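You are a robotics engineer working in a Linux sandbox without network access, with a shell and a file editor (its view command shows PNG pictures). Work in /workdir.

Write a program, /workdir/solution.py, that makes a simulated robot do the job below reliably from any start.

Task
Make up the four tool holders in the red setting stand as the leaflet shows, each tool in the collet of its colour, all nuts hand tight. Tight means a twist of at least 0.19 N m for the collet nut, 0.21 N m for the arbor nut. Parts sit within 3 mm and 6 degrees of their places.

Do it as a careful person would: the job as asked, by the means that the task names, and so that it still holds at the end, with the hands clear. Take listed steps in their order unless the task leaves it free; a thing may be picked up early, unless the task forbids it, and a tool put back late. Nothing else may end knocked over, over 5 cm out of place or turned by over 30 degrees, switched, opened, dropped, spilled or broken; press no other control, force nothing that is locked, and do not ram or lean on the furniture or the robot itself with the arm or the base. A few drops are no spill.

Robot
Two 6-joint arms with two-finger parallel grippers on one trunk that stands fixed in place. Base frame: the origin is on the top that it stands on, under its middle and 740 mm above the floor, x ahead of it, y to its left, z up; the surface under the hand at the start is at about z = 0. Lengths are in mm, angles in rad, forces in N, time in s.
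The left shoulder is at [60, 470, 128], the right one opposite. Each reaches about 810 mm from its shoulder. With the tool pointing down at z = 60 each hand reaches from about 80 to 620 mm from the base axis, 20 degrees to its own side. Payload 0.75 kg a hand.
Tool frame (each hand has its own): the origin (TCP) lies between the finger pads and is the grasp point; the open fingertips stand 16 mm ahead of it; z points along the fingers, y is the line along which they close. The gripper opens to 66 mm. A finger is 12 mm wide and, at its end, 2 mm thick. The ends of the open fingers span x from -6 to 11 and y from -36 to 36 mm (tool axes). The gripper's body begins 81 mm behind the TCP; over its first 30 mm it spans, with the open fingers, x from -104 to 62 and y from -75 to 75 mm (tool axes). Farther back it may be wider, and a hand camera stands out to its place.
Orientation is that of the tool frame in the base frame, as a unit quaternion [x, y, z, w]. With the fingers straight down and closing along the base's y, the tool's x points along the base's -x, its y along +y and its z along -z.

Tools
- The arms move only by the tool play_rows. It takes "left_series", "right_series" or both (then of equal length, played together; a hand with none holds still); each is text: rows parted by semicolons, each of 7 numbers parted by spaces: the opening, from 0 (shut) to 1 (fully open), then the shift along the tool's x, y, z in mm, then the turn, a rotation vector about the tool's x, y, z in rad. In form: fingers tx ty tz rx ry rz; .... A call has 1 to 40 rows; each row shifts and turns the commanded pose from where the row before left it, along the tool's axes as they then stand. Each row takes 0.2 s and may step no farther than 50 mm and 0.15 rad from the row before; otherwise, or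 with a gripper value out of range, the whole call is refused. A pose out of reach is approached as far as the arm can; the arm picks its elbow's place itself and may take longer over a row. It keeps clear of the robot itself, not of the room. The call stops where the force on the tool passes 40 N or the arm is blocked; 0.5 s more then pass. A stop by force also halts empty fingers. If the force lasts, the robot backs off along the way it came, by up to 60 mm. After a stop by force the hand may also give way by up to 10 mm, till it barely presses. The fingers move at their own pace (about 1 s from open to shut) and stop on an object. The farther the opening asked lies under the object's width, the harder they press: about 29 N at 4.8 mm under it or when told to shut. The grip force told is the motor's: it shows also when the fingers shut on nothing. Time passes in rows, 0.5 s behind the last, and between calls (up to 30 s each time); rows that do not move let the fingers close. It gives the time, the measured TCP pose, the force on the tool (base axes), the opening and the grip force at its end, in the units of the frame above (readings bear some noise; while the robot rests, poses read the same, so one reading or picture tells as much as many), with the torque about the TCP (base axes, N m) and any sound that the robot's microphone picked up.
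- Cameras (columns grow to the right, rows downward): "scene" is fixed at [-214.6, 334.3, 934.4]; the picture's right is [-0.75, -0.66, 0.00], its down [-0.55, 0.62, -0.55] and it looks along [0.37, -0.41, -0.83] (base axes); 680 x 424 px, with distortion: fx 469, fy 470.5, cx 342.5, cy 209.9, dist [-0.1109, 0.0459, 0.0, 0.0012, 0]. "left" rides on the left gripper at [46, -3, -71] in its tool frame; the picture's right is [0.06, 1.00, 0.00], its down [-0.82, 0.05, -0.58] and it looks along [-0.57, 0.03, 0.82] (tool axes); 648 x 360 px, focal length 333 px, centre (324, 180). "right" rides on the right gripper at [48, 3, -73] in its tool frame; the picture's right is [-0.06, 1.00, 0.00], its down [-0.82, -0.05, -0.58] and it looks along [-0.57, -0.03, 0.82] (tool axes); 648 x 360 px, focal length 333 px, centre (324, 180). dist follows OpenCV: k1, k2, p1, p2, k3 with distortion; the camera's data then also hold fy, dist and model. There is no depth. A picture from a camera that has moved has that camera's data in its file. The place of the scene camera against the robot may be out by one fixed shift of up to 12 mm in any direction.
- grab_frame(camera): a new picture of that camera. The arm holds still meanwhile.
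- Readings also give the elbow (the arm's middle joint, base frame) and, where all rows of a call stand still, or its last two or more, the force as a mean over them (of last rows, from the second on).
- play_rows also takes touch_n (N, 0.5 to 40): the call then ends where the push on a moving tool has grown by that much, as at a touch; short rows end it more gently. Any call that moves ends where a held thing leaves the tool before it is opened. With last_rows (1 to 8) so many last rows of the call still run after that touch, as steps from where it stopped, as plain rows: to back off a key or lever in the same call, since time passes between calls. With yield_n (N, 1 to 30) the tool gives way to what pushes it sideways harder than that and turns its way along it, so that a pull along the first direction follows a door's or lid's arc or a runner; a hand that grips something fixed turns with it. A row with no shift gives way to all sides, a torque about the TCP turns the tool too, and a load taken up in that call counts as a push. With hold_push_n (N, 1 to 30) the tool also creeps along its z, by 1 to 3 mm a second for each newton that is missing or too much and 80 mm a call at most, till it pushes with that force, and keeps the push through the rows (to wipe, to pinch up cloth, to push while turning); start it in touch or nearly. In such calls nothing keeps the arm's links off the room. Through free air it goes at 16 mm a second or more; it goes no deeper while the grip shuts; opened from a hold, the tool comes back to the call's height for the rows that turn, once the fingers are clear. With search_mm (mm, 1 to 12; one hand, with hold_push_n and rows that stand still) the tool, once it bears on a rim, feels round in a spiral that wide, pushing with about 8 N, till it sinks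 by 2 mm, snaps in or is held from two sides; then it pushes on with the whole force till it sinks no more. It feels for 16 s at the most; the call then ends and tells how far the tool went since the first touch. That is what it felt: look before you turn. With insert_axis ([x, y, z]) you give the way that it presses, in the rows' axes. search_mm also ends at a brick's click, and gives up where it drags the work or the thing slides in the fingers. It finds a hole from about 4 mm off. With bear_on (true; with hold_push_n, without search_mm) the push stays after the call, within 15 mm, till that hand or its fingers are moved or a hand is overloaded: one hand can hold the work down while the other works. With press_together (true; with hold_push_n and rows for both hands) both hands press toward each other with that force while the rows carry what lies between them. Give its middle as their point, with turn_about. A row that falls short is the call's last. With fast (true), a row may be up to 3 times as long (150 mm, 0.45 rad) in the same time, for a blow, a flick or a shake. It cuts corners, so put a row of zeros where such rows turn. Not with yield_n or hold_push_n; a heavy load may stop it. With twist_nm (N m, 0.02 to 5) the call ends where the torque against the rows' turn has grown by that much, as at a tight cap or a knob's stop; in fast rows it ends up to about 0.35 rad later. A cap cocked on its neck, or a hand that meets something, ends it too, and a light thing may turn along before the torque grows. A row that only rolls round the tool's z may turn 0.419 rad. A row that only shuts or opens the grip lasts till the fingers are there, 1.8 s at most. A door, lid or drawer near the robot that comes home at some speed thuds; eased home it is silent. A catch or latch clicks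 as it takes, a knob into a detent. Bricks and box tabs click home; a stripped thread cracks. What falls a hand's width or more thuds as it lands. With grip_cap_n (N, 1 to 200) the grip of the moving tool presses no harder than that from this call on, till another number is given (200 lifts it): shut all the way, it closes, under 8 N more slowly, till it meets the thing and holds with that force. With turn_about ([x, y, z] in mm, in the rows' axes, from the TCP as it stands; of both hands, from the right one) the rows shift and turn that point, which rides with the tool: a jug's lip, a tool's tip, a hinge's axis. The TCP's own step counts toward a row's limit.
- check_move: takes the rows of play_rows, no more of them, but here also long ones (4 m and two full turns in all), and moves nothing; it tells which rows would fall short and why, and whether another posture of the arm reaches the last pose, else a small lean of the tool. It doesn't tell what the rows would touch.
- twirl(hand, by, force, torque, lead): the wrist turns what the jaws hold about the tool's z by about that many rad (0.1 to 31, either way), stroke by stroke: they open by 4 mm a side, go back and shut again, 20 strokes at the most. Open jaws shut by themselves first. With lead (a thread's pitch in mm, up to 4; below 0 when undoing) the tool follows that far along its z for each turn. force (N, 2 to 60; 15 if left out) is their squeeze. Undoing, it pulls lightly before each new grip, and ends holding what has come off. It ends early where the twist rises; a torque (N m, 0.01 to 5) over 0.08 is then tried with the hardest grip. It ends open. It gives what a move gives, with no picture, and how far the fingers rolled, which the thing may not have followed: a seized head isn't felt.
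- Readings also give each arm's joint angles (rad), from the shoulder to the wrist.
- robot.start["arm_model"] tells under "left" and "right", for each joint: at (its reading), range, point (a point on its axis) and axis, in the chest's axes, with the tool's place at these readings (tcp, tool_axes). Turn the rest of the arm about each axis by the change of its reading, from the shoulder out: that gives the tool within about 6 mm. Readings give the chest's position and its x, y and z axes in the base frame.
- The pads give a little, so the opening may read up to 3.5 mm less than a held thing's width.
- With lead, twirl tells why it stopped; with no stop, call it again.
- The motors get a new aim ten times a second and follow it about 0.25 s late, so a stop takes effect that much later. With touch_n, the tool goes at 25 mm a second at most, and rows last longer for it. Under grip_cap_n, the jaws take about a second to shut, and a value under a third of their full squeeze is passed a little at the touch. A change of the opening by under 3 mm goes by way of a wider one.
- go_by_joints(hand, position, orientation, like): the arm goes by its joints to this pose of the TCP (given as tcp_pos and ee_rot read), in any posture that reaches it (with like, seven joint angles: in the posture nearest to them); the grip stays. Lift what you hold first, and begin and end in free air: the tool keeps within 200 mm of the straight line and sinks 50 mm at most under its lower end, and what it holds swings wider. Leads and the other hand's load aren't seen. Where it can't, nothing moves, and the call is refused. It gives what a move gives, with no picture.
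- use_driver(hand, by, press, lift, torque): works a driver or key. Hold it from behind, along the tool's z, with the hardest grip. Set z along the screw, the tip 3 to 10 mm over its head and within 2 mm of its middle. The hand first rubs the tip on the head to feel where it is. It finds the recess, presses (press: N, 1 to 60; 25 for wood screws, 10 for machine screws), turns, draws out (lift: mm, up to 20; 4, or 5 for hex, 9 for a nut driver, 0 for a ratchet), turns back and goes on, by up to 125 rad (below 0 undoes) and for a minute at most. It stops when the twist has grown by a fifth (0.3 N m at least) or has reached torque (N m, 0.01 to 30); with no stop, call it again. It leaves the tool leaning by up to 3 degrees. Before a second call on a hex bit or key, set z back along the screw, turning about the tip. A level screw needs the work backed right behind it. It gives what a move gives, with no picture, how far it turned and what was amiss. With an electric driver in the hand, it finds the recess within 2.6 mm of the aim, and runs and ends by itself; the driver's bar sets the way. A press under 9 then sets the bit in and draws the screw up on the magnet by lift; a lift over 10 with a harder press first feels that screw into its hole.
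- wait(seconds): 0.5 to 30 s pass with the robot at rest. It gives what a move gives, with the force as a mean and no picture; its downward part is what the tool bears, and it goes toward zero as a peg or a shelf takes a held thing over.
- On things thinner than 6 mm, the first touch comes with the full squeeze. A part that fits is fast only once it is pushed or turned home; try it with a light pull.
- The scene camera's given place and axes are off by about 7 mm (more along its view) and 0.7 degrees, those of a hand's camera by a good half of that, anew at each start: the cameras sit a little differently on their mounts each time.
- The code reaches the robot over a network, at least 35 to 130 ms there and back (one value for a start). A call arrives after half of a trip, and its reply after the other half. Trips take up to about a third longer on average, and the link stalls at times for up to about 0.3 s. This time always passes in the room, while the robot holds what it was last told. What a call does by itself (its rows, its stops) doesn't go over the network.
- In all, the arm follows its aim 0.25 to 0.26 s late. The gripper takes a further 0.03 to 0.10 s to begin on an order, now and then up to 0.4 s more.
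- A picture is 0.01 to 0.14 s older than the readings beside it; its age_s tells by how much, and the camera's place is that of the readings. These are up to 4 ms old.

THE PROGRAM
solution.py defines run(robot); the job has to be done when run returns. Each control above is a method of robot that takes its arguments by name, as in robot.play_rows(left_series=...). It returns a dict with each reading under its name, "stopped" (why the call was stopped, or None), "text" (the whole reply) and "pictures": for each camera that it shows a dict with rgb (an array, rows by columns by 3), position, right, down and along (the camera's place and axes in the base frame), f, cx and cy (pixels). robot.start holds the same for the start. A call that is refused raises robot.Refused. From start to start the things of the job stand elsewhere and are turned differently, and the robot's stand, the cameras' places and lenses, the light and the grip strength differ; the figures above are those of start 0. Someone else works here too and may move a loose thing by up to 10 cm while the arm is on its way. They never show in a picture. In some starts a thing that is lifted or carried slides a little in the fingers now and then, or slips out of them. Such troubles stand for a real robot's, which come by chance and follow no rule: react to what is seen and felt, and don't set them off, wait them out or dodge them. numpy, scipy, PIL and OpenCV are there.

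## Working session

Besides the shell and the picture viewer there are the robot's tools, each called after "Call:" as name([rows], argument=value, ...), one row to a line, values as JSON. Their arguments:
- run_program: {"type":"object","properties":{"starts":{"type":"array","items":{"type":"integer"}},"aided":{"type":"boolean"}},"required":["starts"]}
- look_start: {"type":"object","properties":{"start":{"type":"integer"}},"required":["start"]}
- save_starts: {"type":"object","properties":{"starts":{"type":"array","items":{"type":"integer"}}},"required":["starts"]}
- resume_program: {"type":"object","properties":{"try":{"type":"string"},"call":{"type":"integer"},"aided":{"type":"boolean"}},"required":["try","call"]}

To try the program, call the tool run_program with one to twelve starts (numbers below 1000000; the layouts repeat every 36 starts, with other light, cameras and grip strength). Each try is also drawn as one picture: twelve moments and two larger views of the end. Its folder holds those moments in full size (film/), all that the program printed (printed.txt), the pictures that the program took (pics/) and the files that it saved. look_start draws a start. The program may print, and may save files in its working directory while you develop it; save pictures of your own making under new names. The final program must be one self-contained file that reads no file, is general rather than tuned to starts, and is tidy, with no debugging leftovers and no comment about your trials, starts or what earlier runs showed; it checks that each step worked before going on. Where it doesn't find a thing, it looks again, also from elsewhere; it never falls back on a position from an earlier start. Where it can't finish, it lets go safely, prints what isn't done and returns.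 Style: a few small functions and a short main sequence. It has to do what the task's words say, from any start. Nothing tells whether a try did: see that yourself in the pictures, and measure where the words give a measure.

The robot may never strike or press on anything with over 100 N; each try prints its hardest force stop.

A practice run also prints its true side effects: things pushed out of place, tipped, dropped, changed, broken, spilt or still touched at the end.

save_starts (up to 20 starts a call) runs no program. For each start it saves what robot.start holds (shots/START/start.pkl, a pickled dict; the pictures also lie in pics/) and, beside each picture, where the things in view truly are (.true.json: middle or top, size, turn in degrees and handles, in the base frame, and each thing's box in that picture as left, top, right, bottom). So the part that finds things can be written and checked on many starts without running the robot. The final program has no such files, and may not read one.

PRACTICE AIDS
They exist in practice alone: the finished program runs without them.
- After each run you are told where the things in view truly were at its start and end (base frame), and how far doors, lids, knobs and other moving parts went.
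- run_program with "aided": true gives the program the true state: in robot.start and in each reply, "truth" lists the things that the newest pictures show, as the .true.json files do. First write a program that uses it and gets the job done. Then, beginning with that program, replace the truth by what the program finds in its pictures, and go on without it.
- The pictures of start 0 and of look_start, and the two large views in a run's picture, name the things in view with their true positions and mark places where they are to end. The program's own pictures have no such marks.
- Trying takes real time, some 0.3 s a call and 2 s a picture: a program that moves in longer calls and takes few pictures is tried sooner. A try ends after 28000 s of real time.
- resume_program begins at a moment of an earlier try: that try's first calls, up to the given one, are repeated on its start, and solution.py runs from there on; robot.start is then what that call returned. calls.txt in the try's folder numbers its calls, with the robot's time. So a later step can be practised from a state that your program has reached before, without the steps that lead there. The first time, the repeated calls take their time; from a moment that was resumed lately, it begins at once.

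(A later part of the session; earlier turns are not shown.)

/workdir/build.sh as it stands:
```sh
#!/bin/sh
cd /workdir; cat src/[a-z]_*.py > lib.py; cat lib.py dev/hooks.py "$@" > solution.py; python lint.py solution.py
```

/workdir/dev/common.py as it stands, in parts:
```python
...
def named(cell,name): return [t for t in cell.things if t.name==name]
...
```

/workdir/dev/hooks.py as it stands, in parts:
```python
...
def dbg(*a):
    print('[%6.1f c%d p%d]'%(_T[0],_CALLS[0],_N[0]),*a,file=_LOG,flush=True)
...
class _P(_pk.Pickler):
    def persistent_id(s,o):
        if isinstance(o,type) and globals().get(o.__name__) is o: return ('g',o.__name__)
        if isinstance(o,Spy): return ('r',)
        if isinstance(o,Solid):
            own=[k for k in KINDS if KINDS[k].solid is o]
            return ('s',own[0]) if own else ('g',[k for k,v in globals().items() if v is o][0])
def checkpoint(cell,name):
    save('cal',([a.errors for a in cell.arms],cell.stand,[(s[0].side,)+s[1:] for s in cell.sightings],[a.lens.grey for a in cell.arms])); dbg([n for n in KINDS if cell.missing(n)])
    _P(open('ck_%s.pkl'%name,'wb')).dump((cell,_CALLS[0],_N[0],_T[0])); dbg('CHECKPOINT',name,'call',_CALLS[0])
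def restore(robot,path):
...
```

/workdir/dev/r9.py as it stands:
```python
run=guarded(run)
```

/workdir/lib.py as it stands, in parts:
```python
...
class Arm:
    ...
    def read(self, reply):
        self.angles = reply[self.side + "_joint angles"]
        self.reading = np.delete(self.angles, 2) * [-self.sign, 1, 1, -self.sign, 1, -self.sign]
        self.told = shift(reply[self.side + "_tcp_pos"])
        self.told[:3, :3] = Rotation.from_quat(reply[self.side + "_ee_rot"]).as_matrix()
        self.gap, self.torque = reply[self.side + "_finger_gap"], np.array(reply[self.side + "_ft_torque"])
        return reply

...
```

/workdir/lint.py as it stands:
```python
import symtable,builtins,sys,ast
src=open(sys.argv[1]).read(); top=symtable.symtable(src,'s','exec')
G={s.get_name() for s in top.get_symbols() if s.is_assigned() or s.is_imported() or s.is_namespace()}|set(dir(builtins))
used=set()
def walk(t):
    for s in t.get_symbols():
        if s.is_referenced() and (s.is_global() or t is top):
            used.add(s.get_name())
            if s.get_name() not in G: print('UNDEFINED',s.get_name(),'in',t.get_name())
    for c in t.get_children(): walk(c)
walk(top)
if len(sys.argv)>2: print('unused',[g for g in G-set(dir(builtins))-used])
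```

```bash
cd /workdir && python - <<'E'
s=open('dev/hooks.py').read()
s=s.replace("""            return ('s',own[0]) if own else ('g',[k for k,v in globals().items() if v is o][0])""","""            named=[k for k,v in globals().items() if v is o]
            return ('s',own[0]) if own else ('g',named[0]) if named else None""")
s=s.replace("""    _P(open('ck_%s.pkl'%name,'wb')).dump((cell,_CALLS[0],_N[0],_T[0])); dbg('CHECKPOINT',name,'call',_CALLS[0])""","""    try: _P(open('ck_%s.pkl'%name,'wb')).dump((cell,_CALLS[0],_N[0],_T[0])); dbg('CHECKPOINT',name,'call',_CALLS[0])
    except Exception as e: dbg('no checkpoint',repr(e))""")
open('dev/hooks.py','w').write(s)
E
./build.sh dev/r9.py; cat src/j_work.py
```

```text
UNDEFINED self in top
UNDEFINED self in top
UNDEFINED points in top
# ---------------------------------------------------------------- looking closely

def measured(cell, views, thing):
    """A thing as near views show it, and the match. On a pot it may stand higher or lower than was thought."""
    stacked = any(thing in cell.column(pot.centre) for pot in cell.pots)
    doubt = doubt_of(0.03, [1.5, 1.5, 4]) if stacked else resting_doubt(thing)
    starts = [thing.at(shift(lift * UP) @ thing.pose) for lift in ((0, -4, 4, 8) if stacked else (0,))]
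    seen, match = max((fitted(views, start, cell.around([thing]), doubt, NEAR_WINDOWS) for start in starts), key=lambda entry: entry[1])
    in_socket = seen.name in CUTTERS and seen.axis[Z] > 0.95
    seen.pose = shift(max(0, cell.support(seen.centre) - 0.5 - seen.underside()) * (not in_socket) * UP) @ seen.pose
    dbg("look", thing.name, "pic", [view.n for view in views], "match %.2f" % match, seen.centre - thing.centre, "at", place(seen.pose), seen.axis)
    return seen, match


def inspect(cell, arms, thing):
    """Looks at a thing from close by and notes how it stands. One that is gone is sought anew."""
    views = []
    while len(views) < 3:
        views.append(look_at(cell, arms, thing, 0.6 if thing.axis[Z] > 0.95 else 0.9, views))
        seen, match = measured(cell, views[-1:], thing)
        if match > 0.3:
            thing.pose = seen.pose
            trn(thing)
            return views[-1]
    trn(thing)
    cell.forget(thing, thing.centre)
    seek_missing(cell, earlier=views)
    raise Trouble("the %s was not where it had been" % thing.name)


def reversed_holder(pose):
    """A holder's pose, turned end for end about its flange."""
    return pose @ shift(20 * UP) @ spin(X, np.pi)


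def tell_holders_apart(cell):
    """Looks at the holders from close by: which are real, which way round they lie and which is the arbor."""
    readings = []
    for thing in cell.loose(HOLDERS):
        try:
            view = look_at(cell, cell.arms, thing, 0.9)
        except Trouble:
            continue
        cell.things.remove(thing)
        fits = {name: max((measured(cell, [view], Thing(name, KINDS[name].solid, pose)) for pose in (thing.pose, reversed_holder(thing.pose))),
                          key=lambda entry: entry[1]) for name in HOLDERS}
        best, match = max(fits.values(), key=lambda entry: entry[1])
        if match > 0.3 and not overlap(best, cell.things):
            cell.things.append(best)
            readings.append((fits["arbor"][1] - fits["chuck"][1], best, fits))
    for rank, (lead, best, fits) in enumerate(sorted(readings, key=lambda entry: -entry[0])):
        cell.things.remove(best)
        name = "arbor" if rank == 0 and (lead > 0 or len(readings) == 4) else "chuck"
        cell.things.append(fits[name][0])
        dbg("holder", name, "lead %.2f" % lead, fits[name][0].centre)


def fit_load(view, arm, starts, doubt):
    """The motion of the held part, in the tool's frame, that fits a view best, and the share of its edges found."""
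    fits = []
    for twist in starts:
        start = view.tool @ from_twist(twist)
        pose, _, share = fit_edges([view], [arm.held.at(start @ arm.in_hand)], [], start, doubt, NEAR_WINDOWS)
        fits.append((inverse(view.tool) @ pose, share - 0.03 * length(twist * [2, 1, 2, 0.1, 0.1, 0.1])))
    return max(fits, key=lambda entry: entry[1])


def look_at_load(arm):
    """Measures how the part sits in the hand, where it may have swung or slid. Returns the view."""
    if not arm.holds():
        raise Trouble("the %s has slipped out" % arm.held.name)
    view, name, none = arm.look(), arm.held.name, [0]
    swings = span(-0.3, 0.3, 0.1) if name in HOLDERS else (0, -0.15, 0.15) if name in COLLETS else none
    doubt = doubt_of([0.01, 0.08 if len(swings) > 1 else 0.005, 0.01], [2, 0.5, 2])
    motion, share = fit_load(view, arm, grid(none, swings, none, none, none, none), doubt)
    if share < 0.42:
        swings, slides = span(-1.2, 1.2, 0.12) if name in HOLDERS else span(-0.45, 0.45, 0.15), (-6, 0, 6)
        wider = fit_load(view, arm, grid(none, swings, none, slides, none, slides), doubt_of([0.05, 0.08, 0.05], [3, 0.5, 3]))
        dbg("wider %.2f -> %.2f" % (share, wider[1]))
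        motion, share = wider if wider[1] > share + (0.05 if name in HOLDERS else 0.2) else (motion, share)
    dbg("load", name, "pic", view.n, "share %.2f gap %.1f" % (share, arm.gap), to_twist(motion) * [57, 57, 57, 1, 1, 1])
    if share > 0.25:
        arm.in_hand = motion @ arm.in_hand
    elif name in HOLDERS:
        raise Trouble("the %s does not show in the hand" % name)
    dbg("believed", arm.load.centre, "tilt %.1f" % np.degrees(np.arccos(arm.load.axis[Z])))
    trn(arm.load)
    return view


def sighted(view, where, load):
    """The pose of a place as this view has it; that takes out what is left of the arm's errors."""
    pose, _, share = fit_edges([view], where.column, [load], where.pose, doubt_of(0.002, [2, 2, 1]), (10, 6, 3, 2))
    dbg("target share %.2f" % share, place(pose) - place(where.pose))
    return pose if share > 0.2 else where.pose


# ---------------------------------------------------------------- taking and giving

def close_to(arm):
    return lambda joints: 2 * length(joints - arm.joints)


def centred(in_hand):
    """A part's pose in the hand once the flat pads have closed on it."""
    axis = unit(in_hand[:3, Z] * [1, 0, 1])
    return shift(place(in_hand) * [1, 0, 1]) @ spin(Y, np.arctan2(axis[X], axis[Z]))


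def approach(cell, thing, plan, earlier=()):
    """Brings the open fingers around a part, with a last look from above it. Returns the tool's pose there."""
    arm = plan.arm
    arm.opening = OPEN
    view = cell.look_from(arm, arm.solve(plan.hover))
    if thing.name not in CUTTERS and measured(cell, [view], thing)[1] < 0.12:
        inspect(cell, [arm], thing)
        raise Trouble("the %s does not show from above" % thing.name)
    seen = measured(cell, [*earlier, view], thing)[0]
    tool, thing.pose = seen.pose @ inverse(thing.pose) @ plan.tool, seen.pose
    arm.opening = plan.opening
    settle(arm, shift(min(30, thing.top() - thing.underside() + 5) * UP) @ tool, 2.0)
    if settle(arm, tool, 1.5, step=8) > 4:
        raise Trouble("the fingers do not get around the %s" % thing.name)
    return tool


def close_on(arm, thing, grip):
    arm.grip = grip
    arm.set_opening(0)
    dbg("gripped", thing.name, arm.side, "h %.0f tilt %.0f gap %.1f" % (grip.height, np.degrees(grip.tilt), arm.gap))
    if not arm.holds():
        raise Trouble("the fingers missed the %s" % thing.name)


def pick(cell, thing, plan, view):
    arm = plan.arm
    tool = approach(cell, thing, plan, [view] if view.arm is arm else [])
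    close_on(arm, thing, plan.grip)
    arm.take(thing, centred(inverse(arm.tool) @ thing.pose))
    for hole in cell.column(thing.foot):
        if hole in cell.sockets and thing.name in CUTTERS:
            hole.solid, hole.pose[:2, 3] = socket(thing.solid.radius), arm.load.foot[:2]
    thing.pose = None
    glide(arm, tool @ inverse(plan.tool) @ plan.hover, 10)
    look_at_load(arm)


def giving_stance(arm, where, prefer):
    plan = stance(arm, arm.grip, where, arm.in_hand, prefer)
    if plan is None:
        raise Trouble("the %s cannot be given as it is held" % arm.held.name)
    return plan


def carry(cell, arm, where):
    """Takes the held part over a place and sights on that. Returns the stance for giving it there."""
    wound_back = arm.held.name in NUTS and where.column
    plan = giving_stance(arm, where, lambda joints: 3 * np.abs(joints[:, 5] + 2.3) if wound_back else 0.1 * np.abs(joints[:, 5]))
    for _ in range(4):
        cell.move(arm, arm.solve(plan.hover), 0.6 if arm.held.name in HOLDERS else 0.9)
        before = arm.in_hand
        view = look_at_load(arm)
        plan = giving_stance(arm, where, close_to(arm))
        if before[:3, Z] @ arm.in_hand[:3, Z] > 0.998:
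            break
    if where.column:
        plan.move_by(sighted(view, where, arm.load) @ inverse(where.pose))
    return plan


def slide_in(arm, plan, where):
    """Lowers the held part step by step. Where it is held up, it feels for its hole. Tells whether it got down."""
    def miss():
        return place(arm.load.pose) - place(plan.tool @ arm.in_hand)

    for _ in range(10):
        level = miss()[Z] - 10 if miss()[Z] > 13 else 0
        glide(arm, plan.raised(level), 5, free=False)
        dbg("slid to %.0f" % level, miss())
        if miss()[Z] > level + 4.5 and where.column:
            arm.play([arm.row()] * 3, hold_push_n=6, search_mm=4, insert_axis=(-arm.in_hand[:3, Z]).tolist())
            dbg("felt in", miss())
        if miss()[Z] > level + 4.5 or length(miss()[:2]) > 7:
            return False
        if level == 0:
            return True
    return False


def lower_holder(arm, plan, where, foot):
    """Lowers a holder's taper into a pot. A holder that meets the rim swings in the fingers, so that is checked on the way."""
    before = arm.in_hand
    if settle(arm, plan.raised(where.mouth - 15), 2.0, foot, 6) > 6:
        return False
    look_at_load(arm)
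    plan.move_by(plan.tool @ before @ inverse(plan.tool @ arm.in_hand))
    return before[:3, Z] @ arm.in_hand[:3, Z] > np.cos(0.1) and settle(arm, plan.tool, 1.5, step=8) < 5


def lower(arm, plan, where):
    """Takes the held part from above its place down into it. Tells whether it got there."""
    name, foot = arm.held.name, arm.held.at(arm.in_hand).foot
    if settle(arm, plan.raised(where.mouth + 4), 2.0 if name in HOLDERS else 0.9, foot) > 4:
        return False
    if name in HOLDERS and where.column:
        return lower_holder(arm, plan, where, foot)
    if name == "collet nut" and where.column:
        settle(arm, plan.raised(10), 0.9, foot, 10)
    return slide_in(arm, plan, where)


def let_go(arm, plan, where):
    thing = arm.held
    arm.release(plan.opening)
    arm.take(None, None)
    dbg("let go", place(arm.tool) - place(plan.tool))
    drop = LET_GO[thing.name] - SEATED[thing.name] - KEY_HEIGHT * (thing.name in HOLDERS)
    thing.pose = shift(-drop * bool(where.column) * UP) @ where.pose


def lift_to(arm, height, step=15.0, free=True):
    glide(arm, shift((height - arm.tool[Z, 3]) * UP) @ arm.tool, step, free)


def deliver(cell, arm, where):
    """Puts the held part in a place. A nut is screwed on there."""
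    for _ in range(3):
        plan = carry(cell, arm, where)
        if lower(arm, plan, where):
            break
        dbg("not in", place(inverse(where.pose) @ arm.load.pose))
        trn(arm.load)
        lift_to(arm, plan.hover[Z, 3], 8, False)
    else:
        raise Trouble("the %s does not go in" % arm.held.name)
    dbg("put at", place(inverse(where.pose) @ arm.load.pose))
    trn(arm.load)
    if arm.held.name in NUTS and where.column:
        nut = arm.held
        nut.pose = plan.tool @ arm.in_hand
        arm.take(None, None)
        screw_on(arm, nut)
        lift_to(arm, plan.hover[Z, 3])
    else:
        let_go(arm, plan, where)
        glide(arm, plan.raised(25))
        arm.opening = OPEN
        glide(arm, plan.hover)


# ---------------------------------------------------------------- turning

NUT_PITCH, WRIST_END = 1.5, 2.8
# Twist read at the wrist (N m), with about 0.1 of its own friction: the aim, and the least that counts as tight.
TWIST_AIM, TWIST_LEAST = 0.45, 0.33


def regrip(arm, nut, way):
    """Winds the open hand back and closes it on a nut, with the wrist's axis on the nut's."""
    grip = GRIPS[nut.name][0]
    arm.roll(-way * WRIST_END - arm.reading[5])
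    heading = spin(Z, np.arctan2(arm.tool[Y, X], arm.tool[X, X]))
    if settle(arm, shift(place(nut.pose) + grip.height * UP) @ heading @ spin(X, np.pi)) > 4:
        raise Trouble("the fingers do not get around the %s" % nut.name)
    close_on(arm, nut, grip)


def stroke(arm, nut, way, twist):
    """Turns a nut on (way 1) or off (way -1) as far as the wrist goes, and lets go. Tells whether the twist stopped it."""
    if arm.opening > 0:
        regrip(arm, nut, way)
    glide(arm, shift(-(1 + 2.5 * way) * UP) @ arm.tool, free=False)
    before = arm.reading[5]
    stopped = arm.roll(way * WRIST_END - before, 0.2, twist_nm=twist)
    nut.wound = max(nut.wound + (arm.reading[5] - before) / (2 * np.pi), 0)
    dbg("stroke, wound %.2f" % nut.wound, stopped, place(arm.tool) - place(nut.pose), "gap", arm.gap)
    nut.pose[Z, 3] = max(LET_GO[nut.name] - NUT_PITCH * nut.wound, SEATED[nut.name])
    arm.release(arm.grip.width + 14)
    dbg("  released", place(arm.tool) - place(nut.pose))
    trn(nut)
    return stopped


def tighten(arm, nut):
    """Turns a nut on in small steps, which never run back, and lets go. Tells whether it bore enough twist."""
    regrip(arm, nut, 1)
    twists = [0.0]
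    while len(twists) < 16 and twists[-1] < TWIST_AIM:
        arm.roll(0.04, 0.025)
        twists.append(-arm.torque @ arm.told[:3, Z])
    dbg("tighten", np.array(twists), "gap", arm.gap)
    arm.release(arm.grip.width + 14)
    trn(nut)
    return max(twists) > TWIST_LEAST


def screw_on(arm, nut):
    for _ in range(14):
        if stroke(arm, nut, 1, 0.25) and tighten(arm, nut):
            nut.turned = True
            return
    raise Trouble("the %s does not get tight" % nut.name)


def screw_off(arm, nut):
    """Turns a nut back till it lies loose on the end of its thread."""
    for _ in range(int(nut.wound * np.pi / WRIST_END) + 2):
        stroke(arm, nut, -1, 2.0)
    nut.wound = 0.0


def turn_onto_keys(arm, holder):
    """Turns a holder in its pot, bearing down lightly, till the pot's keys drop into its slots."""
    close_on(arm, holder, GRIPS[holder.name][0])
    roll = arm.row(np.array([0, 0, -0.14 * np.sign(arm.joints[5]), 0, 0, 0]))
    arm.play([arm.row()] * 3 + [roll] * 25, twist_nm=0.25, hold_push_n=4)
    arm.release(OPEN)
    dbg("keyed, released", place(arm.tool) - place(holder.pose))
    holder.pose, holder.turned = shift((SEATED[holder.name] - place(holder.pose)[Z]) * UP) @ holder.pose, True


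def turn(cell, thing, action):
    """Brings the handier arm's fingers around an upright part, with the wrist wound up, and lets it turn the part."""
    where = Place(cell, thing, thing.pose, 45)
    plans = [stance(arm, GRIPS[thing.name][0], where, prefer=lambda joints: 20 * (np.abs(joints[:, 5]) < 0.9)) for arm in cell.arms]
    if not any(plans):
        raise Trouble("no arm can turn the %s" % thing.name)
    plan = min(filter(None, plans), key=lambda plan: plan.cost + effort(plan.arm, plan.arm.solve(plan.hover)))
    approach(cell, thing, plan)
    action(plan.arm, thing)
    lift_to(plan.arm, plan.hover[Z, 3])


# ---------------------------------------------------------------- the job

def rise(arm, height):
    try:
        glide(arm, arm.tool_at(raised(arm, arm.joints, height)), 10, free=False)
    except Trouble:
        arm.play([arm.row(np.r_[0, 0, 0, 10 * arm.tool[Z, :3]])] * 3)
        arm.forget_command()


def set_down(cell, arm):
    """Puts the held part wherever it can wait."""
    places = [Place(cell, arm.held, pose, 45) for pose in resting_poses(cell, arm.held)]
    options = [(plan.cost, where) for where in places if (plan := stance(arm, arm.grip, where, arm.in_hand))]
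    if not options:
        raise Trouble("there is no place for the %s" % arm.held.name)
    deliver(cell, arm, min(options, key=lambda option: option[0])[1])


def lay_down(cell, arm):
    """Lowers the held part onto a free spot of the table, however it hangs in the fingers."""
    spots = np.array(table_spots(cell, arm.held, 6)).reshape(-1, 1, 1, 3)
    tools = (shift(spots + 150 * UP) @ spin(Z, circle(12))[:, None] @ spin(Y, np.pi + np.array([0, -0.6, -1.1]))).reshape(-1, 4, 4)
    joints = arm.solve(tools, 0.1)
    cost = 5 * np.maximum((tools @ arm.in_hand)[:, Z, Z] * (arm.held.name in HOLDERS + CUTTERS), 0) + effort(arm, joints) / 3
    cost += 0 * arm.solve(shift(-130 * UP) @ tools)[:, 0] + 10 * (arm_clearance(arm, cell.heights(), np.nan_to_num(joints), OPEN) < 25)
    if np.isfinite(cost).any():
        cell.move(arm, joints[np.nanargmin(cost)], 0.6)
    descend(arm)


def recover(cell, arm):
    """Frees a hand after a mishap and lifts it clear."""
    arm.play([arm.row()] * 2)
    for way_down in (set_down, lay_down):
        if arm.held is not None and arm.holds():
            try:
                rise(arm, 50)
                way_down(cell, arm)
            except Trouble as trouble:
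                dbg("TROUBLE in recover", trouble)
                print("Putting down:", trouble)
    if arm.held is not None:
        cell.forget(arm.held, arm.load.centre)
    arm.release(max(arm.opening, arm.gap + 12))
    arm.take(None, None)
    rise(arm, 50)


def best_move(cell, name, pot):
    """The loose part of a kind that gets to a pot most easily, with the plan for its next move."""
    plans = [(plan_move(cell, thing, pot), thing) for thing in cell.loose([name])]
    return min(plans, key=lambda entry: entry[0][0], default=((np.inf, None, None), None))


def move_on(cell, name, pot):
    """Moves a part into its pot, or to a place from which it can get there."""
    seek_missing(cell, name)
    (_, take, _), thing = best_move(cell, name, pot)
    if thing is None:
        raise Trouble("the %s is not to be found" % name)
    view = inspect(cell, cell.arms if take is None else [take.arm], thing)
    cost, take, where = plan_move(cell, thing, pot)
    if take is None:
        raise Trouble("there is no way to take the %s" % name)
    dbg("PLAN", name, "cost %.1f take %.1f" % (cost, take.cost), "from", thing.centre, "to", place(where.pose), where.pose[:3, Z])
    if thing.wound:
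        return turn(cell, thing, screw_off)
    thing.turned = False
    pick(cell, thing, take, view)
    deliver(cell, take.arm, where)


def seated(cell, thing, pot):
    """Turns a part home where that is needed, and checks by a look that it sits in its place."""
    if thing.name in HOLDERS + NUTS and not thing.turned:
        turn(cell, thing, turn_onto_keys if thing.name in HOLDERS else screw_on)
    inspect(cell, cell.arms, thing)
    seat = pot.pose @ shift(SEATED[thing.name] * UP)
    dbg("SEAT", thing.name, place(thing.pose) - place(seat), "tilt %.1f" % np.degrees(np.arccos(thing.axis[Z])))
    jammed = thing.name in NUTS and NUT_PITCH * thing.wound < LET_GO[thing.name] - SEATED[thing.name] - 3.5
    if length(place(thing.pose) - place(seat)) < 4 and thing.axis[Z] > np.cos(0.1) and not jammed:
        thing.pose, thing.fitted = seat, True
    return thing.fitted


def free_hands(cell):
    for arm in cell.arms:
        if not cell.parked(arm) or arm.held is not None:
            recover(cell, arm)


def persist(cell, tries, step, *arguments):
    """Repeats a step till it reports success. After a mishap the hands are freed first."""
    for _ in range(tries):
        try:
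            if step(cell, *arguments):
                return True
        except Trouble as trouble:
            dbg("TROUBLE", trouble)
            print("Starting over:", trouble)
            free_hands(cell)
    return False


def prepare(cell):
    """Calibrates the arms and finds the fixtures and the parts."""
    cell.things = []
    views = [view for arm in cell.arms for view in calibrate(cell, arm)]
    survey(cell, views)
    checkpoint(cell, "survey")
    tell_holders_apart(cell)
    seek_missing(cell, earlier=views)
    return True


def advance(cell, name, pot):
    """Takes a part of a kind one move nearer to its place on a pot. Tells whether one sits there now."""
    if any(seated(cell, thing, pot) for thing in cell.column(pot.centre) if thing.name == name):
        return True
    move_on(cell, name, pot)
    return False


def hardship(cell, name, number):
    """How awkward it is to take the next part for a pot; below some level all are alike."""
    take = best_move(cell, name, cell.pots[number])[0][1]
    return np.inf if take is None else max(take.cost, 8)


def assemble(cell, to_do):
    """Fits the parts in the leaflet's order, as far as it can. Of the holders, those that lie free go first."""
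    while to_do:
        holders = [job for job in to_do if job[0] in HOLDERS]
        name, number = min(holders, key=lambda job: hardship(cell, *job)) if len(holders) > 1 else to_do[0]
        if not persist(cell, 14, advance, name, cell.pots[number]):
            return
        to_do.remove((name, number))
        dbg("DONE", name, number)


def withdraw(cell):
    for arm in cell.arms:
        cell.park(arm)
    return True


# Each part with the number of its pot, T4 being the first.
LEAFLET = [("arbor", 3), ("chuck", 2), ("chuck", 1), ("chuck", 0),
           ("yellow collet", 0), ("blue collet", 1), ("green collet", 2),
           ("drill", 0), ("reamer", 1), ("end mill", 2),
           ("collet nut", 0), ("collet nut", 1), ("collet nut", 2),
           ("spacer", 3), ("brush", 3), ("washer", 3), ("arbor nut", 3)]


def run(robot):
    cell, to_do = Cell(robot), list(LEAFLET)
    if persist(cell, 3, prepare):
        assemble(cell, to_do)
    persist(cell, 3, withdraw)
    if to_do:
        print("Not done:", ", ".join(f"{name} at T{number + 4}" for name, number in to_do))
    else:
        print("All four holders are made up.")
```

Call:
run_program(starts=[18,19,9], aided=true)

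```text
start 18: the program ran to its end; ended at 1873 s after 1845 calls; force stops 0; side effects: none; picture: runs/026_start18/film.png
truly, at the start (base frame, mm): collet chuck middle [169.0, 302.0, 22.0], turned -70.0 degrees; yellow collet middle [367.0, -558.0, 17.0], turned 43.0 degrees; drill middle [435.0, -432.0, 56.0], turned -89.0 degrees; collet chuck middle [384.0, 259.0, 22.0], turned -80.0 degrees; blue collet middle [176.0, -135.0, 17.0], turned 142.0 degrees; reamer middle [432.0, -288.0, 58.0], turned -89.0 degrees; collet chuck middle [209.0, -32.0, 22.0], turned 4.0 degrees; green collet middle [399.0, -150.0, 17.0], turned -7.0 degrees; end mill middle [433.0, -360.0, 50.0], turned -89.0 degrees; brush arbor middle [167.0, 125.0, 22.0], turned -117.0 degrees; spacer sleeve middle [390.0, -286.0, 32.0], turned -111.0 degrees; deburring brush middle [230.0, -333.0, 31.0], turned -89.0 degrees; brush washer middle [318.0, -379.0, 29.0], turned -23.0 degrees; collet nut middle [388.0, -395.0, 35.0], turned -160.0 degrees; collet nut middle [326.0, -306.0, 35.0], turned -60.0 degrees; collet nut middle [318.0, -453.0, 35.0], turned -119.0 degrees
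truly, at the end (base frame, mm): collet chuck middle [295.0, 108.0, 77.0], turned -91.0 degrees; yellow collet middle [294.0, 108.0, 135.0], turned 119.0 degrees; drill middle [295.0, 107.0, 166.0], turned 116.0 degrees; collet chuck middle [295.0, 22.0, 77.0], turned -91.0 degrees; reamer middle [295.0, 22.0, 168.0], turned -105.0 degrees; collet chuck middle [295.0, -63.0, 77.0], turned -91.0 degrees; green collet middle [295.0, -63.0, 135.0], turned 58.0 degrees; end mill middle [295.0, -63.0, 160.0], turned -47.0 degrees; brush arbor middle [295.0, -147.0, 91.0], turned 89.0 degrees; spacer sleeve middle [295.0, -147.0, 126.0], turned -91.0 degrees; deburring brush middle [295.0, -147.0, 141.0], turned -78.0 degrees; brush washer middle [295.0, -147.0, 152.0], turned 3.0 degrees; collet nut middle [295.0, 22.0, 142.0], turned 18.0 degrees; collet nut middle [295.0, 108.0, 142.0], turned 106.0 degrees; collet nut middle [295.0, -63.0, 142.0], turned 53.0 degrees; arbor nut middle [295.0, -147.0, 164.0], turned -34.0 degrees
Starting over: the drill cannot be given as it is held
Starting over: the drill was not where it had been
Starting over: the right arm cannot reach
All four holders are made up.

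start 19: the program ran to its end; ended at 1776 s after 1738 calls; force stops 0; side effects: none; picture: runs/026_start19/film.png
truly, at the start (base frame, mm): collet chuck middle [121.0, 257.0, 22.0], turned -47.0 degrees; yellow collet middle [50.0, -163.0, 17.0], turned 125.0 degrees; drill middle [426.0, -434.0, 56.0], turned -84.0 degrees; collet chuck middle [404.0, 386.0, 22.0], turned -92.0 degrees; blue collet middle [326.0, -209.0, 17.0], turned -130.0 degrees; reamer middle [411.0, -291.0, 58.0], turned -84.0 degrees; collet chuck middle [142.0, -13.0, 22.0], turned 142.0 degrees; green collet middle [595.0, -275.0, 17.0], turned -38.0 degrees; end mill middle [418.0, -363.0, 50.0], turned -84.0 degrees; brush arbor middle [409.0, 267.0, 22.0], turned 122.0 degrees; spacer sleeve middle [206.0, -284.0, 32.0], turned -84.0 degrees; deburring brush middle [213.0, -354.0, 31.0], turned -84.0 degrees; brush washer middle [221.0, -426.0, 29.0], turned -84.0 degrees; collet nut middle [363.0, -313.0, 35.0], turned -173.0 degrees; collet nut middle [299.0, -375.0, 35.0], turned -84.0 degrees; collet nut middle [306.0, -447.0, 35.0], turned -84.0 degrees
truly, at the end (base frame, mm): collet chuck middle [245.0, -63.0, 77.0], turned 89.0 degrees; yellow collet middle [245.0, 107.0, 135.0], turned 118.0 degrees; drill middle [245.0, 107.0, 166.0], turned 151.0 degrees; collet chuck middle [245.0, 108.0, 77.0], turned -91.0 degrees; blue collet middle [245.0, 22.0, 135.0], turned -69.0 degrees; reamer middle [245.0, 22.0, 168.0], turned -44.0 degrees; collet chuck middle [245.0, 22.0, 77.0], turned -91.0 degrees; green collet middle [245.0, -63.0, 135.0], turned 84.0 degrees; end mill middle [246.0, -63.0, 160.0], turned -37.0 degrees; brush arbor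 middle [245.0, -147.0, 91.0], turned -91.0 degrees; deburring brush middle [245.0, -148.0, 141.0], turned -64.0 degrees; brush washer middle [245.0, -148.0, 152.0], turned -73.0 degrees; collet nut middle [245.0, -63.0, 142.0], turned -17.0 degrees; collet nut middle [245.0, 108.0, 142.0], turned 72.0 degrees; collet nut middle [245.0, 22.0, 142.0], turned 132.0 degrees; arbor nut middle [245.0, -147.0, 164.0], turned 142.0 degrees
Starting over: the arbor does not show from above
Starting over: the arbor has slipped out
Starting over: the arbor does not show from above
Starting over: the arbor does not show from above
Starting over: the arbor does not show from above
Starting over: the arbor does not show from above
Starting over: the left arm was stopped on its way
Starting over: the right arm cannot reach
All four holders are made up.

start 9: the program ran to its end; ended at 1939 s after 1898 calls; force stops 0; side effects: none; picture: runs/026_start9/film.png
truly, at the start (base frame, mm): collet chuck middle [384.0, 229.0, 22.0], turned -100.0 degrees; yellow collet middle [422.0, 55.0, 17.0], turned 177.0 degrees; drill middle [413.0, -292.0, 56.0], turned -87.0 degrees; collet chuck middle [445.0, 205.0, 23.0], turned -66.0 degrees; blue collet middle [496.0, -177.0, 17.0], turned -154.0 degrees; reamer middle [406.0, -148.0, 58.0], turned -87.0 degrees; collet chuck middle [271.0, 404.0, 22.0], turned -111.0 degrees; green collet middle [379.0, 153.0, 18.0], turned 16.0 degrees; end mill middle [410.0, -220.0, 50.0], turned -87.0 degrees; brush arbor middle [504.0, 511.0, 22.0], turned 76.0 degrees; spacer sleeve middle [202.0, -130.0, 32.0], turned -87.0 degrees; deburring brush middle [206.0, -200.0, 31.0], turned -87.0 degrees; brush washer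 middle [209.0, -273.0, 29.0], turned -87.0 degrees; collet nut middle [287.0, -154.0, 35.0], turned -87.0 degrees; collet nut middle [290.0, -226.0, 35.0], turned -87.0 degrees; collet nut middle [341.0, -304.0, 35.0], turned -134.0 degrees
truly, at the end (base frame, mm): collet chuck middle [295.0, 257.0, 77.0], turned -91.0 degrees; yellow collet middle [295.0, 257.0, 135.0], turned 179.0 degrees; drill middle [295.0, 257.0, 166.0], turned -32.0 degrees; collet chuck middle [295.0, 172.0, 77.0], turned -91.0 degrees; blue collet middle [295.0, 173.0, 135.0], turned 119.0 degrees; reamer middle [295.0, 173.0, 168.0], turned 18.0 degrees; collet chuck middle [295.0, 88.0, 77.0], turned 89.0 degrees; green collet middle [295.0, 87.0, 135.0], turned -61.0 degrees; end mill middle [296.0, 87.0, 160.0], turned -68.0 degrees; brush arbor middle [295.0, 2.0, 91.0], turned -91.0 degrees; spacer sleeve middle [295.0, 2.0, 126.0], turned -98.0 degrees; deburring brush middle [295.0, 2.0, 141.0], turned -81.0 degrees; brush washer middle [295.0, 2.0, 152.0], turned -70.0 degrees; collet nut middle [295.0, 172.0, 142.0], turned 75.0 degrees; collet nut middle [295.0, 257.0, 142.0], turned 130.0 degrees; collet nut middle [295.0, 88.0, 142.0], turned 82.0 degrees
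Starting over: the reamer cannot be given as it is held
Starting over: the reamer was not where it had been
All four holders are made up.
```

```bash
cd /workdir && cat lg.sh && grep -n "TROUBLE" runs/026_start1[89]/log.txt runs/026_start9/log.txt; grep -n -B22 -A25 "TROUBLE the drill cannot" runs/026_start18/log.txt | grep -v "   fit" | cut -c1-230
```

```text
#!/bin/sh
# lg.sh RUN START [grep-pattern]
sed -n '/CHECKPOINT/,$p' runs/$1_start$2/log.txt | sed 's/ (the readings are from after the stop)//; s/; the commanded pose is now the measured one//; s/  */ /g; s/\[ /[/g; s/ c[0-9]* p[0-9]*\]/]/' | grep -E "${3:-.}" | cut -c1-${4:-330}
runs/026_start18/log.txt:476:[ 838.6 c795 p119] TROUBLE the drill cannot be given as it is held
runs/026_start18/log.txt:506:[ 885.8 c845 p126] TROUBLE the drill was not where it had been
runs/026_start18/log.txt:821:[1491.3 c1456 p165] TROUBLE the right arm cannot reach
runs/026_start19/log.txt:146:[ 364.0 c334 p73] TROUBLE the arbor does not show from above
runs/026_start19/log.txt:166:[ 384.1 c356 p75] TROUBLE the arbor has slipped out
runs/026_start19/log.txt:188:[ 420.1 c391 p81] TROUBLE the arbor does not show from above
runs/026_start19/log.txt:205:[ 431.6 c408 p84] TROUBLE the arbor does not show from above
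runs/026_start19/log.txt:223:[ 442.2 c425 p87] TROUBLE the arbor does not show from above
runs/026_start19/log.txt:242:[ 453.7 c442 p90] TROUBLE the arbor does not show from above
runs/026_start19/log.txt:415:[ 705.7 c664 p114] TROUBLE the left arm was stopped on its way
runs/026_start19/log.txt:849:[1374.9 c1344 p177] TROUBLE the right arm cannot reach
runs/026_start9/log.txt:501:[ 959.2 c919 p150] TROUBLE the reamer cannot be given as it is held
runs/026_start9/log.txt:527:[1002.3 c968 p156] TROUBLE the reamer was not where it had been
454-[ 789.3 c754 p116] look drill pic [114, 115] match 0.72 [ 0.04 -0.03 -0.1 ] at [ 436.38 -431.23    7.78] [ 0.01 -0.    1.  ]
455-[ 790.7 c756 p116] settle 1 [1.19 0.55 0.93]
456-[ 793.2 c760 p116] settle 2 [ 0.14  0.38 -2.88]
457-[ 794.4 c761 p116] gripped drill right h 74 tilt -36 gap 6.1
458-[ 796.3 c764 p117] wider 0.00 -> 0.58
459-[ 796.3 c764 p117] load drill pic 116 share 0.58 gap 6.1 [-1.24  1.21 -0.86  6.19  0.06  6.21]
460-[ 796.3 c764 p117] believed [ 427.94 -432.86  111.67] tilt 2.1
461-[ 796.3 c764 p117]    TRUE drill [434.0, -433.0, 114.0] yaw -89.0 tilt 0 [66.0, 161.0]
462-[ 809.2 c769 p118] load drill pic 117 share 0.63 gap 6.1 [-0.01  0.01 -0.02 -0.67 -0.04 -0.27]
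463-[ 809.2 c769 p118] believed [295.86 108.41 210.75] tilt 0.2
464-[ 809.2 c769 p118]    TRUE drill [288.0, 103.0, 212.0] yaw 136.0 tilt 2 [165.0, 260.0]
465-[ 809.2 c769 p118] target share 0.53 [ 0.12 -0.08 -0.01]
466-[ 817.0 c785 p118] settle 8 [-0.9  -1.37 -2.85]
467-[ 818.3 c787 p118] slid to 25 [ 0.58  1.42 33.85]
468-[ 835.5 c788 p118]   CALL play_rows ['hold_push_n', 'search_mm', 'insert_axis'] stopped None | the right tool went since the first touch: [1.7, -2.0, -1.9] F[-0.2, 2.9, 6.3] T[0.06, 0.08, 0.03] gap 6.4
469-[ 835.5 c788 p118] felt in [ 1.74  1.27 31.99]
470-[ 835.5 c788 p118] not in [ 1.86  1.19 31.97]
471-[ 835.5 c788 p118]    TRUE drill [290.0, 101.0, 200.0] yaw 130.0 tilt 4 [152.0, 247.0]
472-[ 838.6 c795 p119] wider 0.31 -> 0.72
473-[ 838.6 c795 p119] load drill pic 118 share 0.72 gap 6.4 [-0.15 14.72 -0.06  0.   -0.    6.07]
474-[ 838.6 c795 p119] believed [304.72 115.51 207.69] tilt 15.1
475-[ 838.6 c795 p119]    TRUE drill [290.0, 103.0, 212.0] yaw 130.0 tilt 3 [165.0, 260.0]
476:[ 838.6 c795 p119] TROUBLE the drill cannot be given as it is held
477-[ 854.4 c803 p120] wider 0.16 -> 0.72
478-[ 854.4 c803 p120] load drill pic 119 share 0.72 gap 6.4 [-1.73  3.84 -0.33 -5.16  0.02  0.66]
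479-[ 854.4 c803 p120] believed [ 438.93 -432.45   98.25] tilt 4.6
480-[ 854.4 c803 p120]    TRUE drill [450.0, -434.0, 109.0] yaw -102.0 tilt 16 [62.0, 155.0]
481-[ 856.3 c807 p121] load drill pic 120 share 0.50 gap 6.4 [-0.3  -0.   -0.06  0.13  0.19  0.06]
482-[ 856.3 c807 p121] believed [ 434.96 -431.26   98.23] tilt 0.9
483-[ 856.3 c807 p121]    TRUE drill [446.0, -433.0, 111.0] yaw -102.0 tilt 20 [65.0, 157.0]
484-[ 856.3 c807 p121] target share 0.04 [ 0.05 -0.01 -0.  ]
485-[ 858.6 c811 p121] settle 2 [ 0.3  -0.17 -0.75]
486-[ 859.9 c813 p121] slid to 9 [-0.55  1.26  8.91]
487-[ 861.0 c815 p121] slid to 0 [-1.03  0.65 -1.  ]
488-[ 861.0 c815 p121] put at [-1.02  0.67 -1.  ]
489-[ 861.0 c815 p121]    TRUE drill [446.0, -432.0, 67.0] yaw -101.0 tilt 21 [21.0, 113.0]
490-[ 862.9 c817 p121] let go [-0.39  0.9  -1.22]
491-[ 871.4 c829 p122] look drill pic [121] match 0.00 [-0.14 -0.72 -0.08] at [ 435.98 -431.86    7.92] [ 0.01 -0.01  1.  ]
492-[ 875.1 c833 p123] look drill pic [122] match 0.00 [ 0.36 -1.34  0.01] at [ 436.78 -432.86    8.01] [-0.  0.  1.]
493-[ 879.5 c837 p124] look drill pic [123] match 0.00 [-0.66  0.08 -0.01] at [ 435.56 -431.33    7.99] [0. 0. 1.]
494-[ 879.5 c837 p124]    TRUE drill [447.0, -432.0, 28.0] yaw -97.0 tilt 90 [23.0, 33.0]
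495-[ 879.5 c837 p124] SEARCH drill
498-[ 879.5 c837 p124] follow up drill 0.51 [ 450.67 -432.95   27.51]
```

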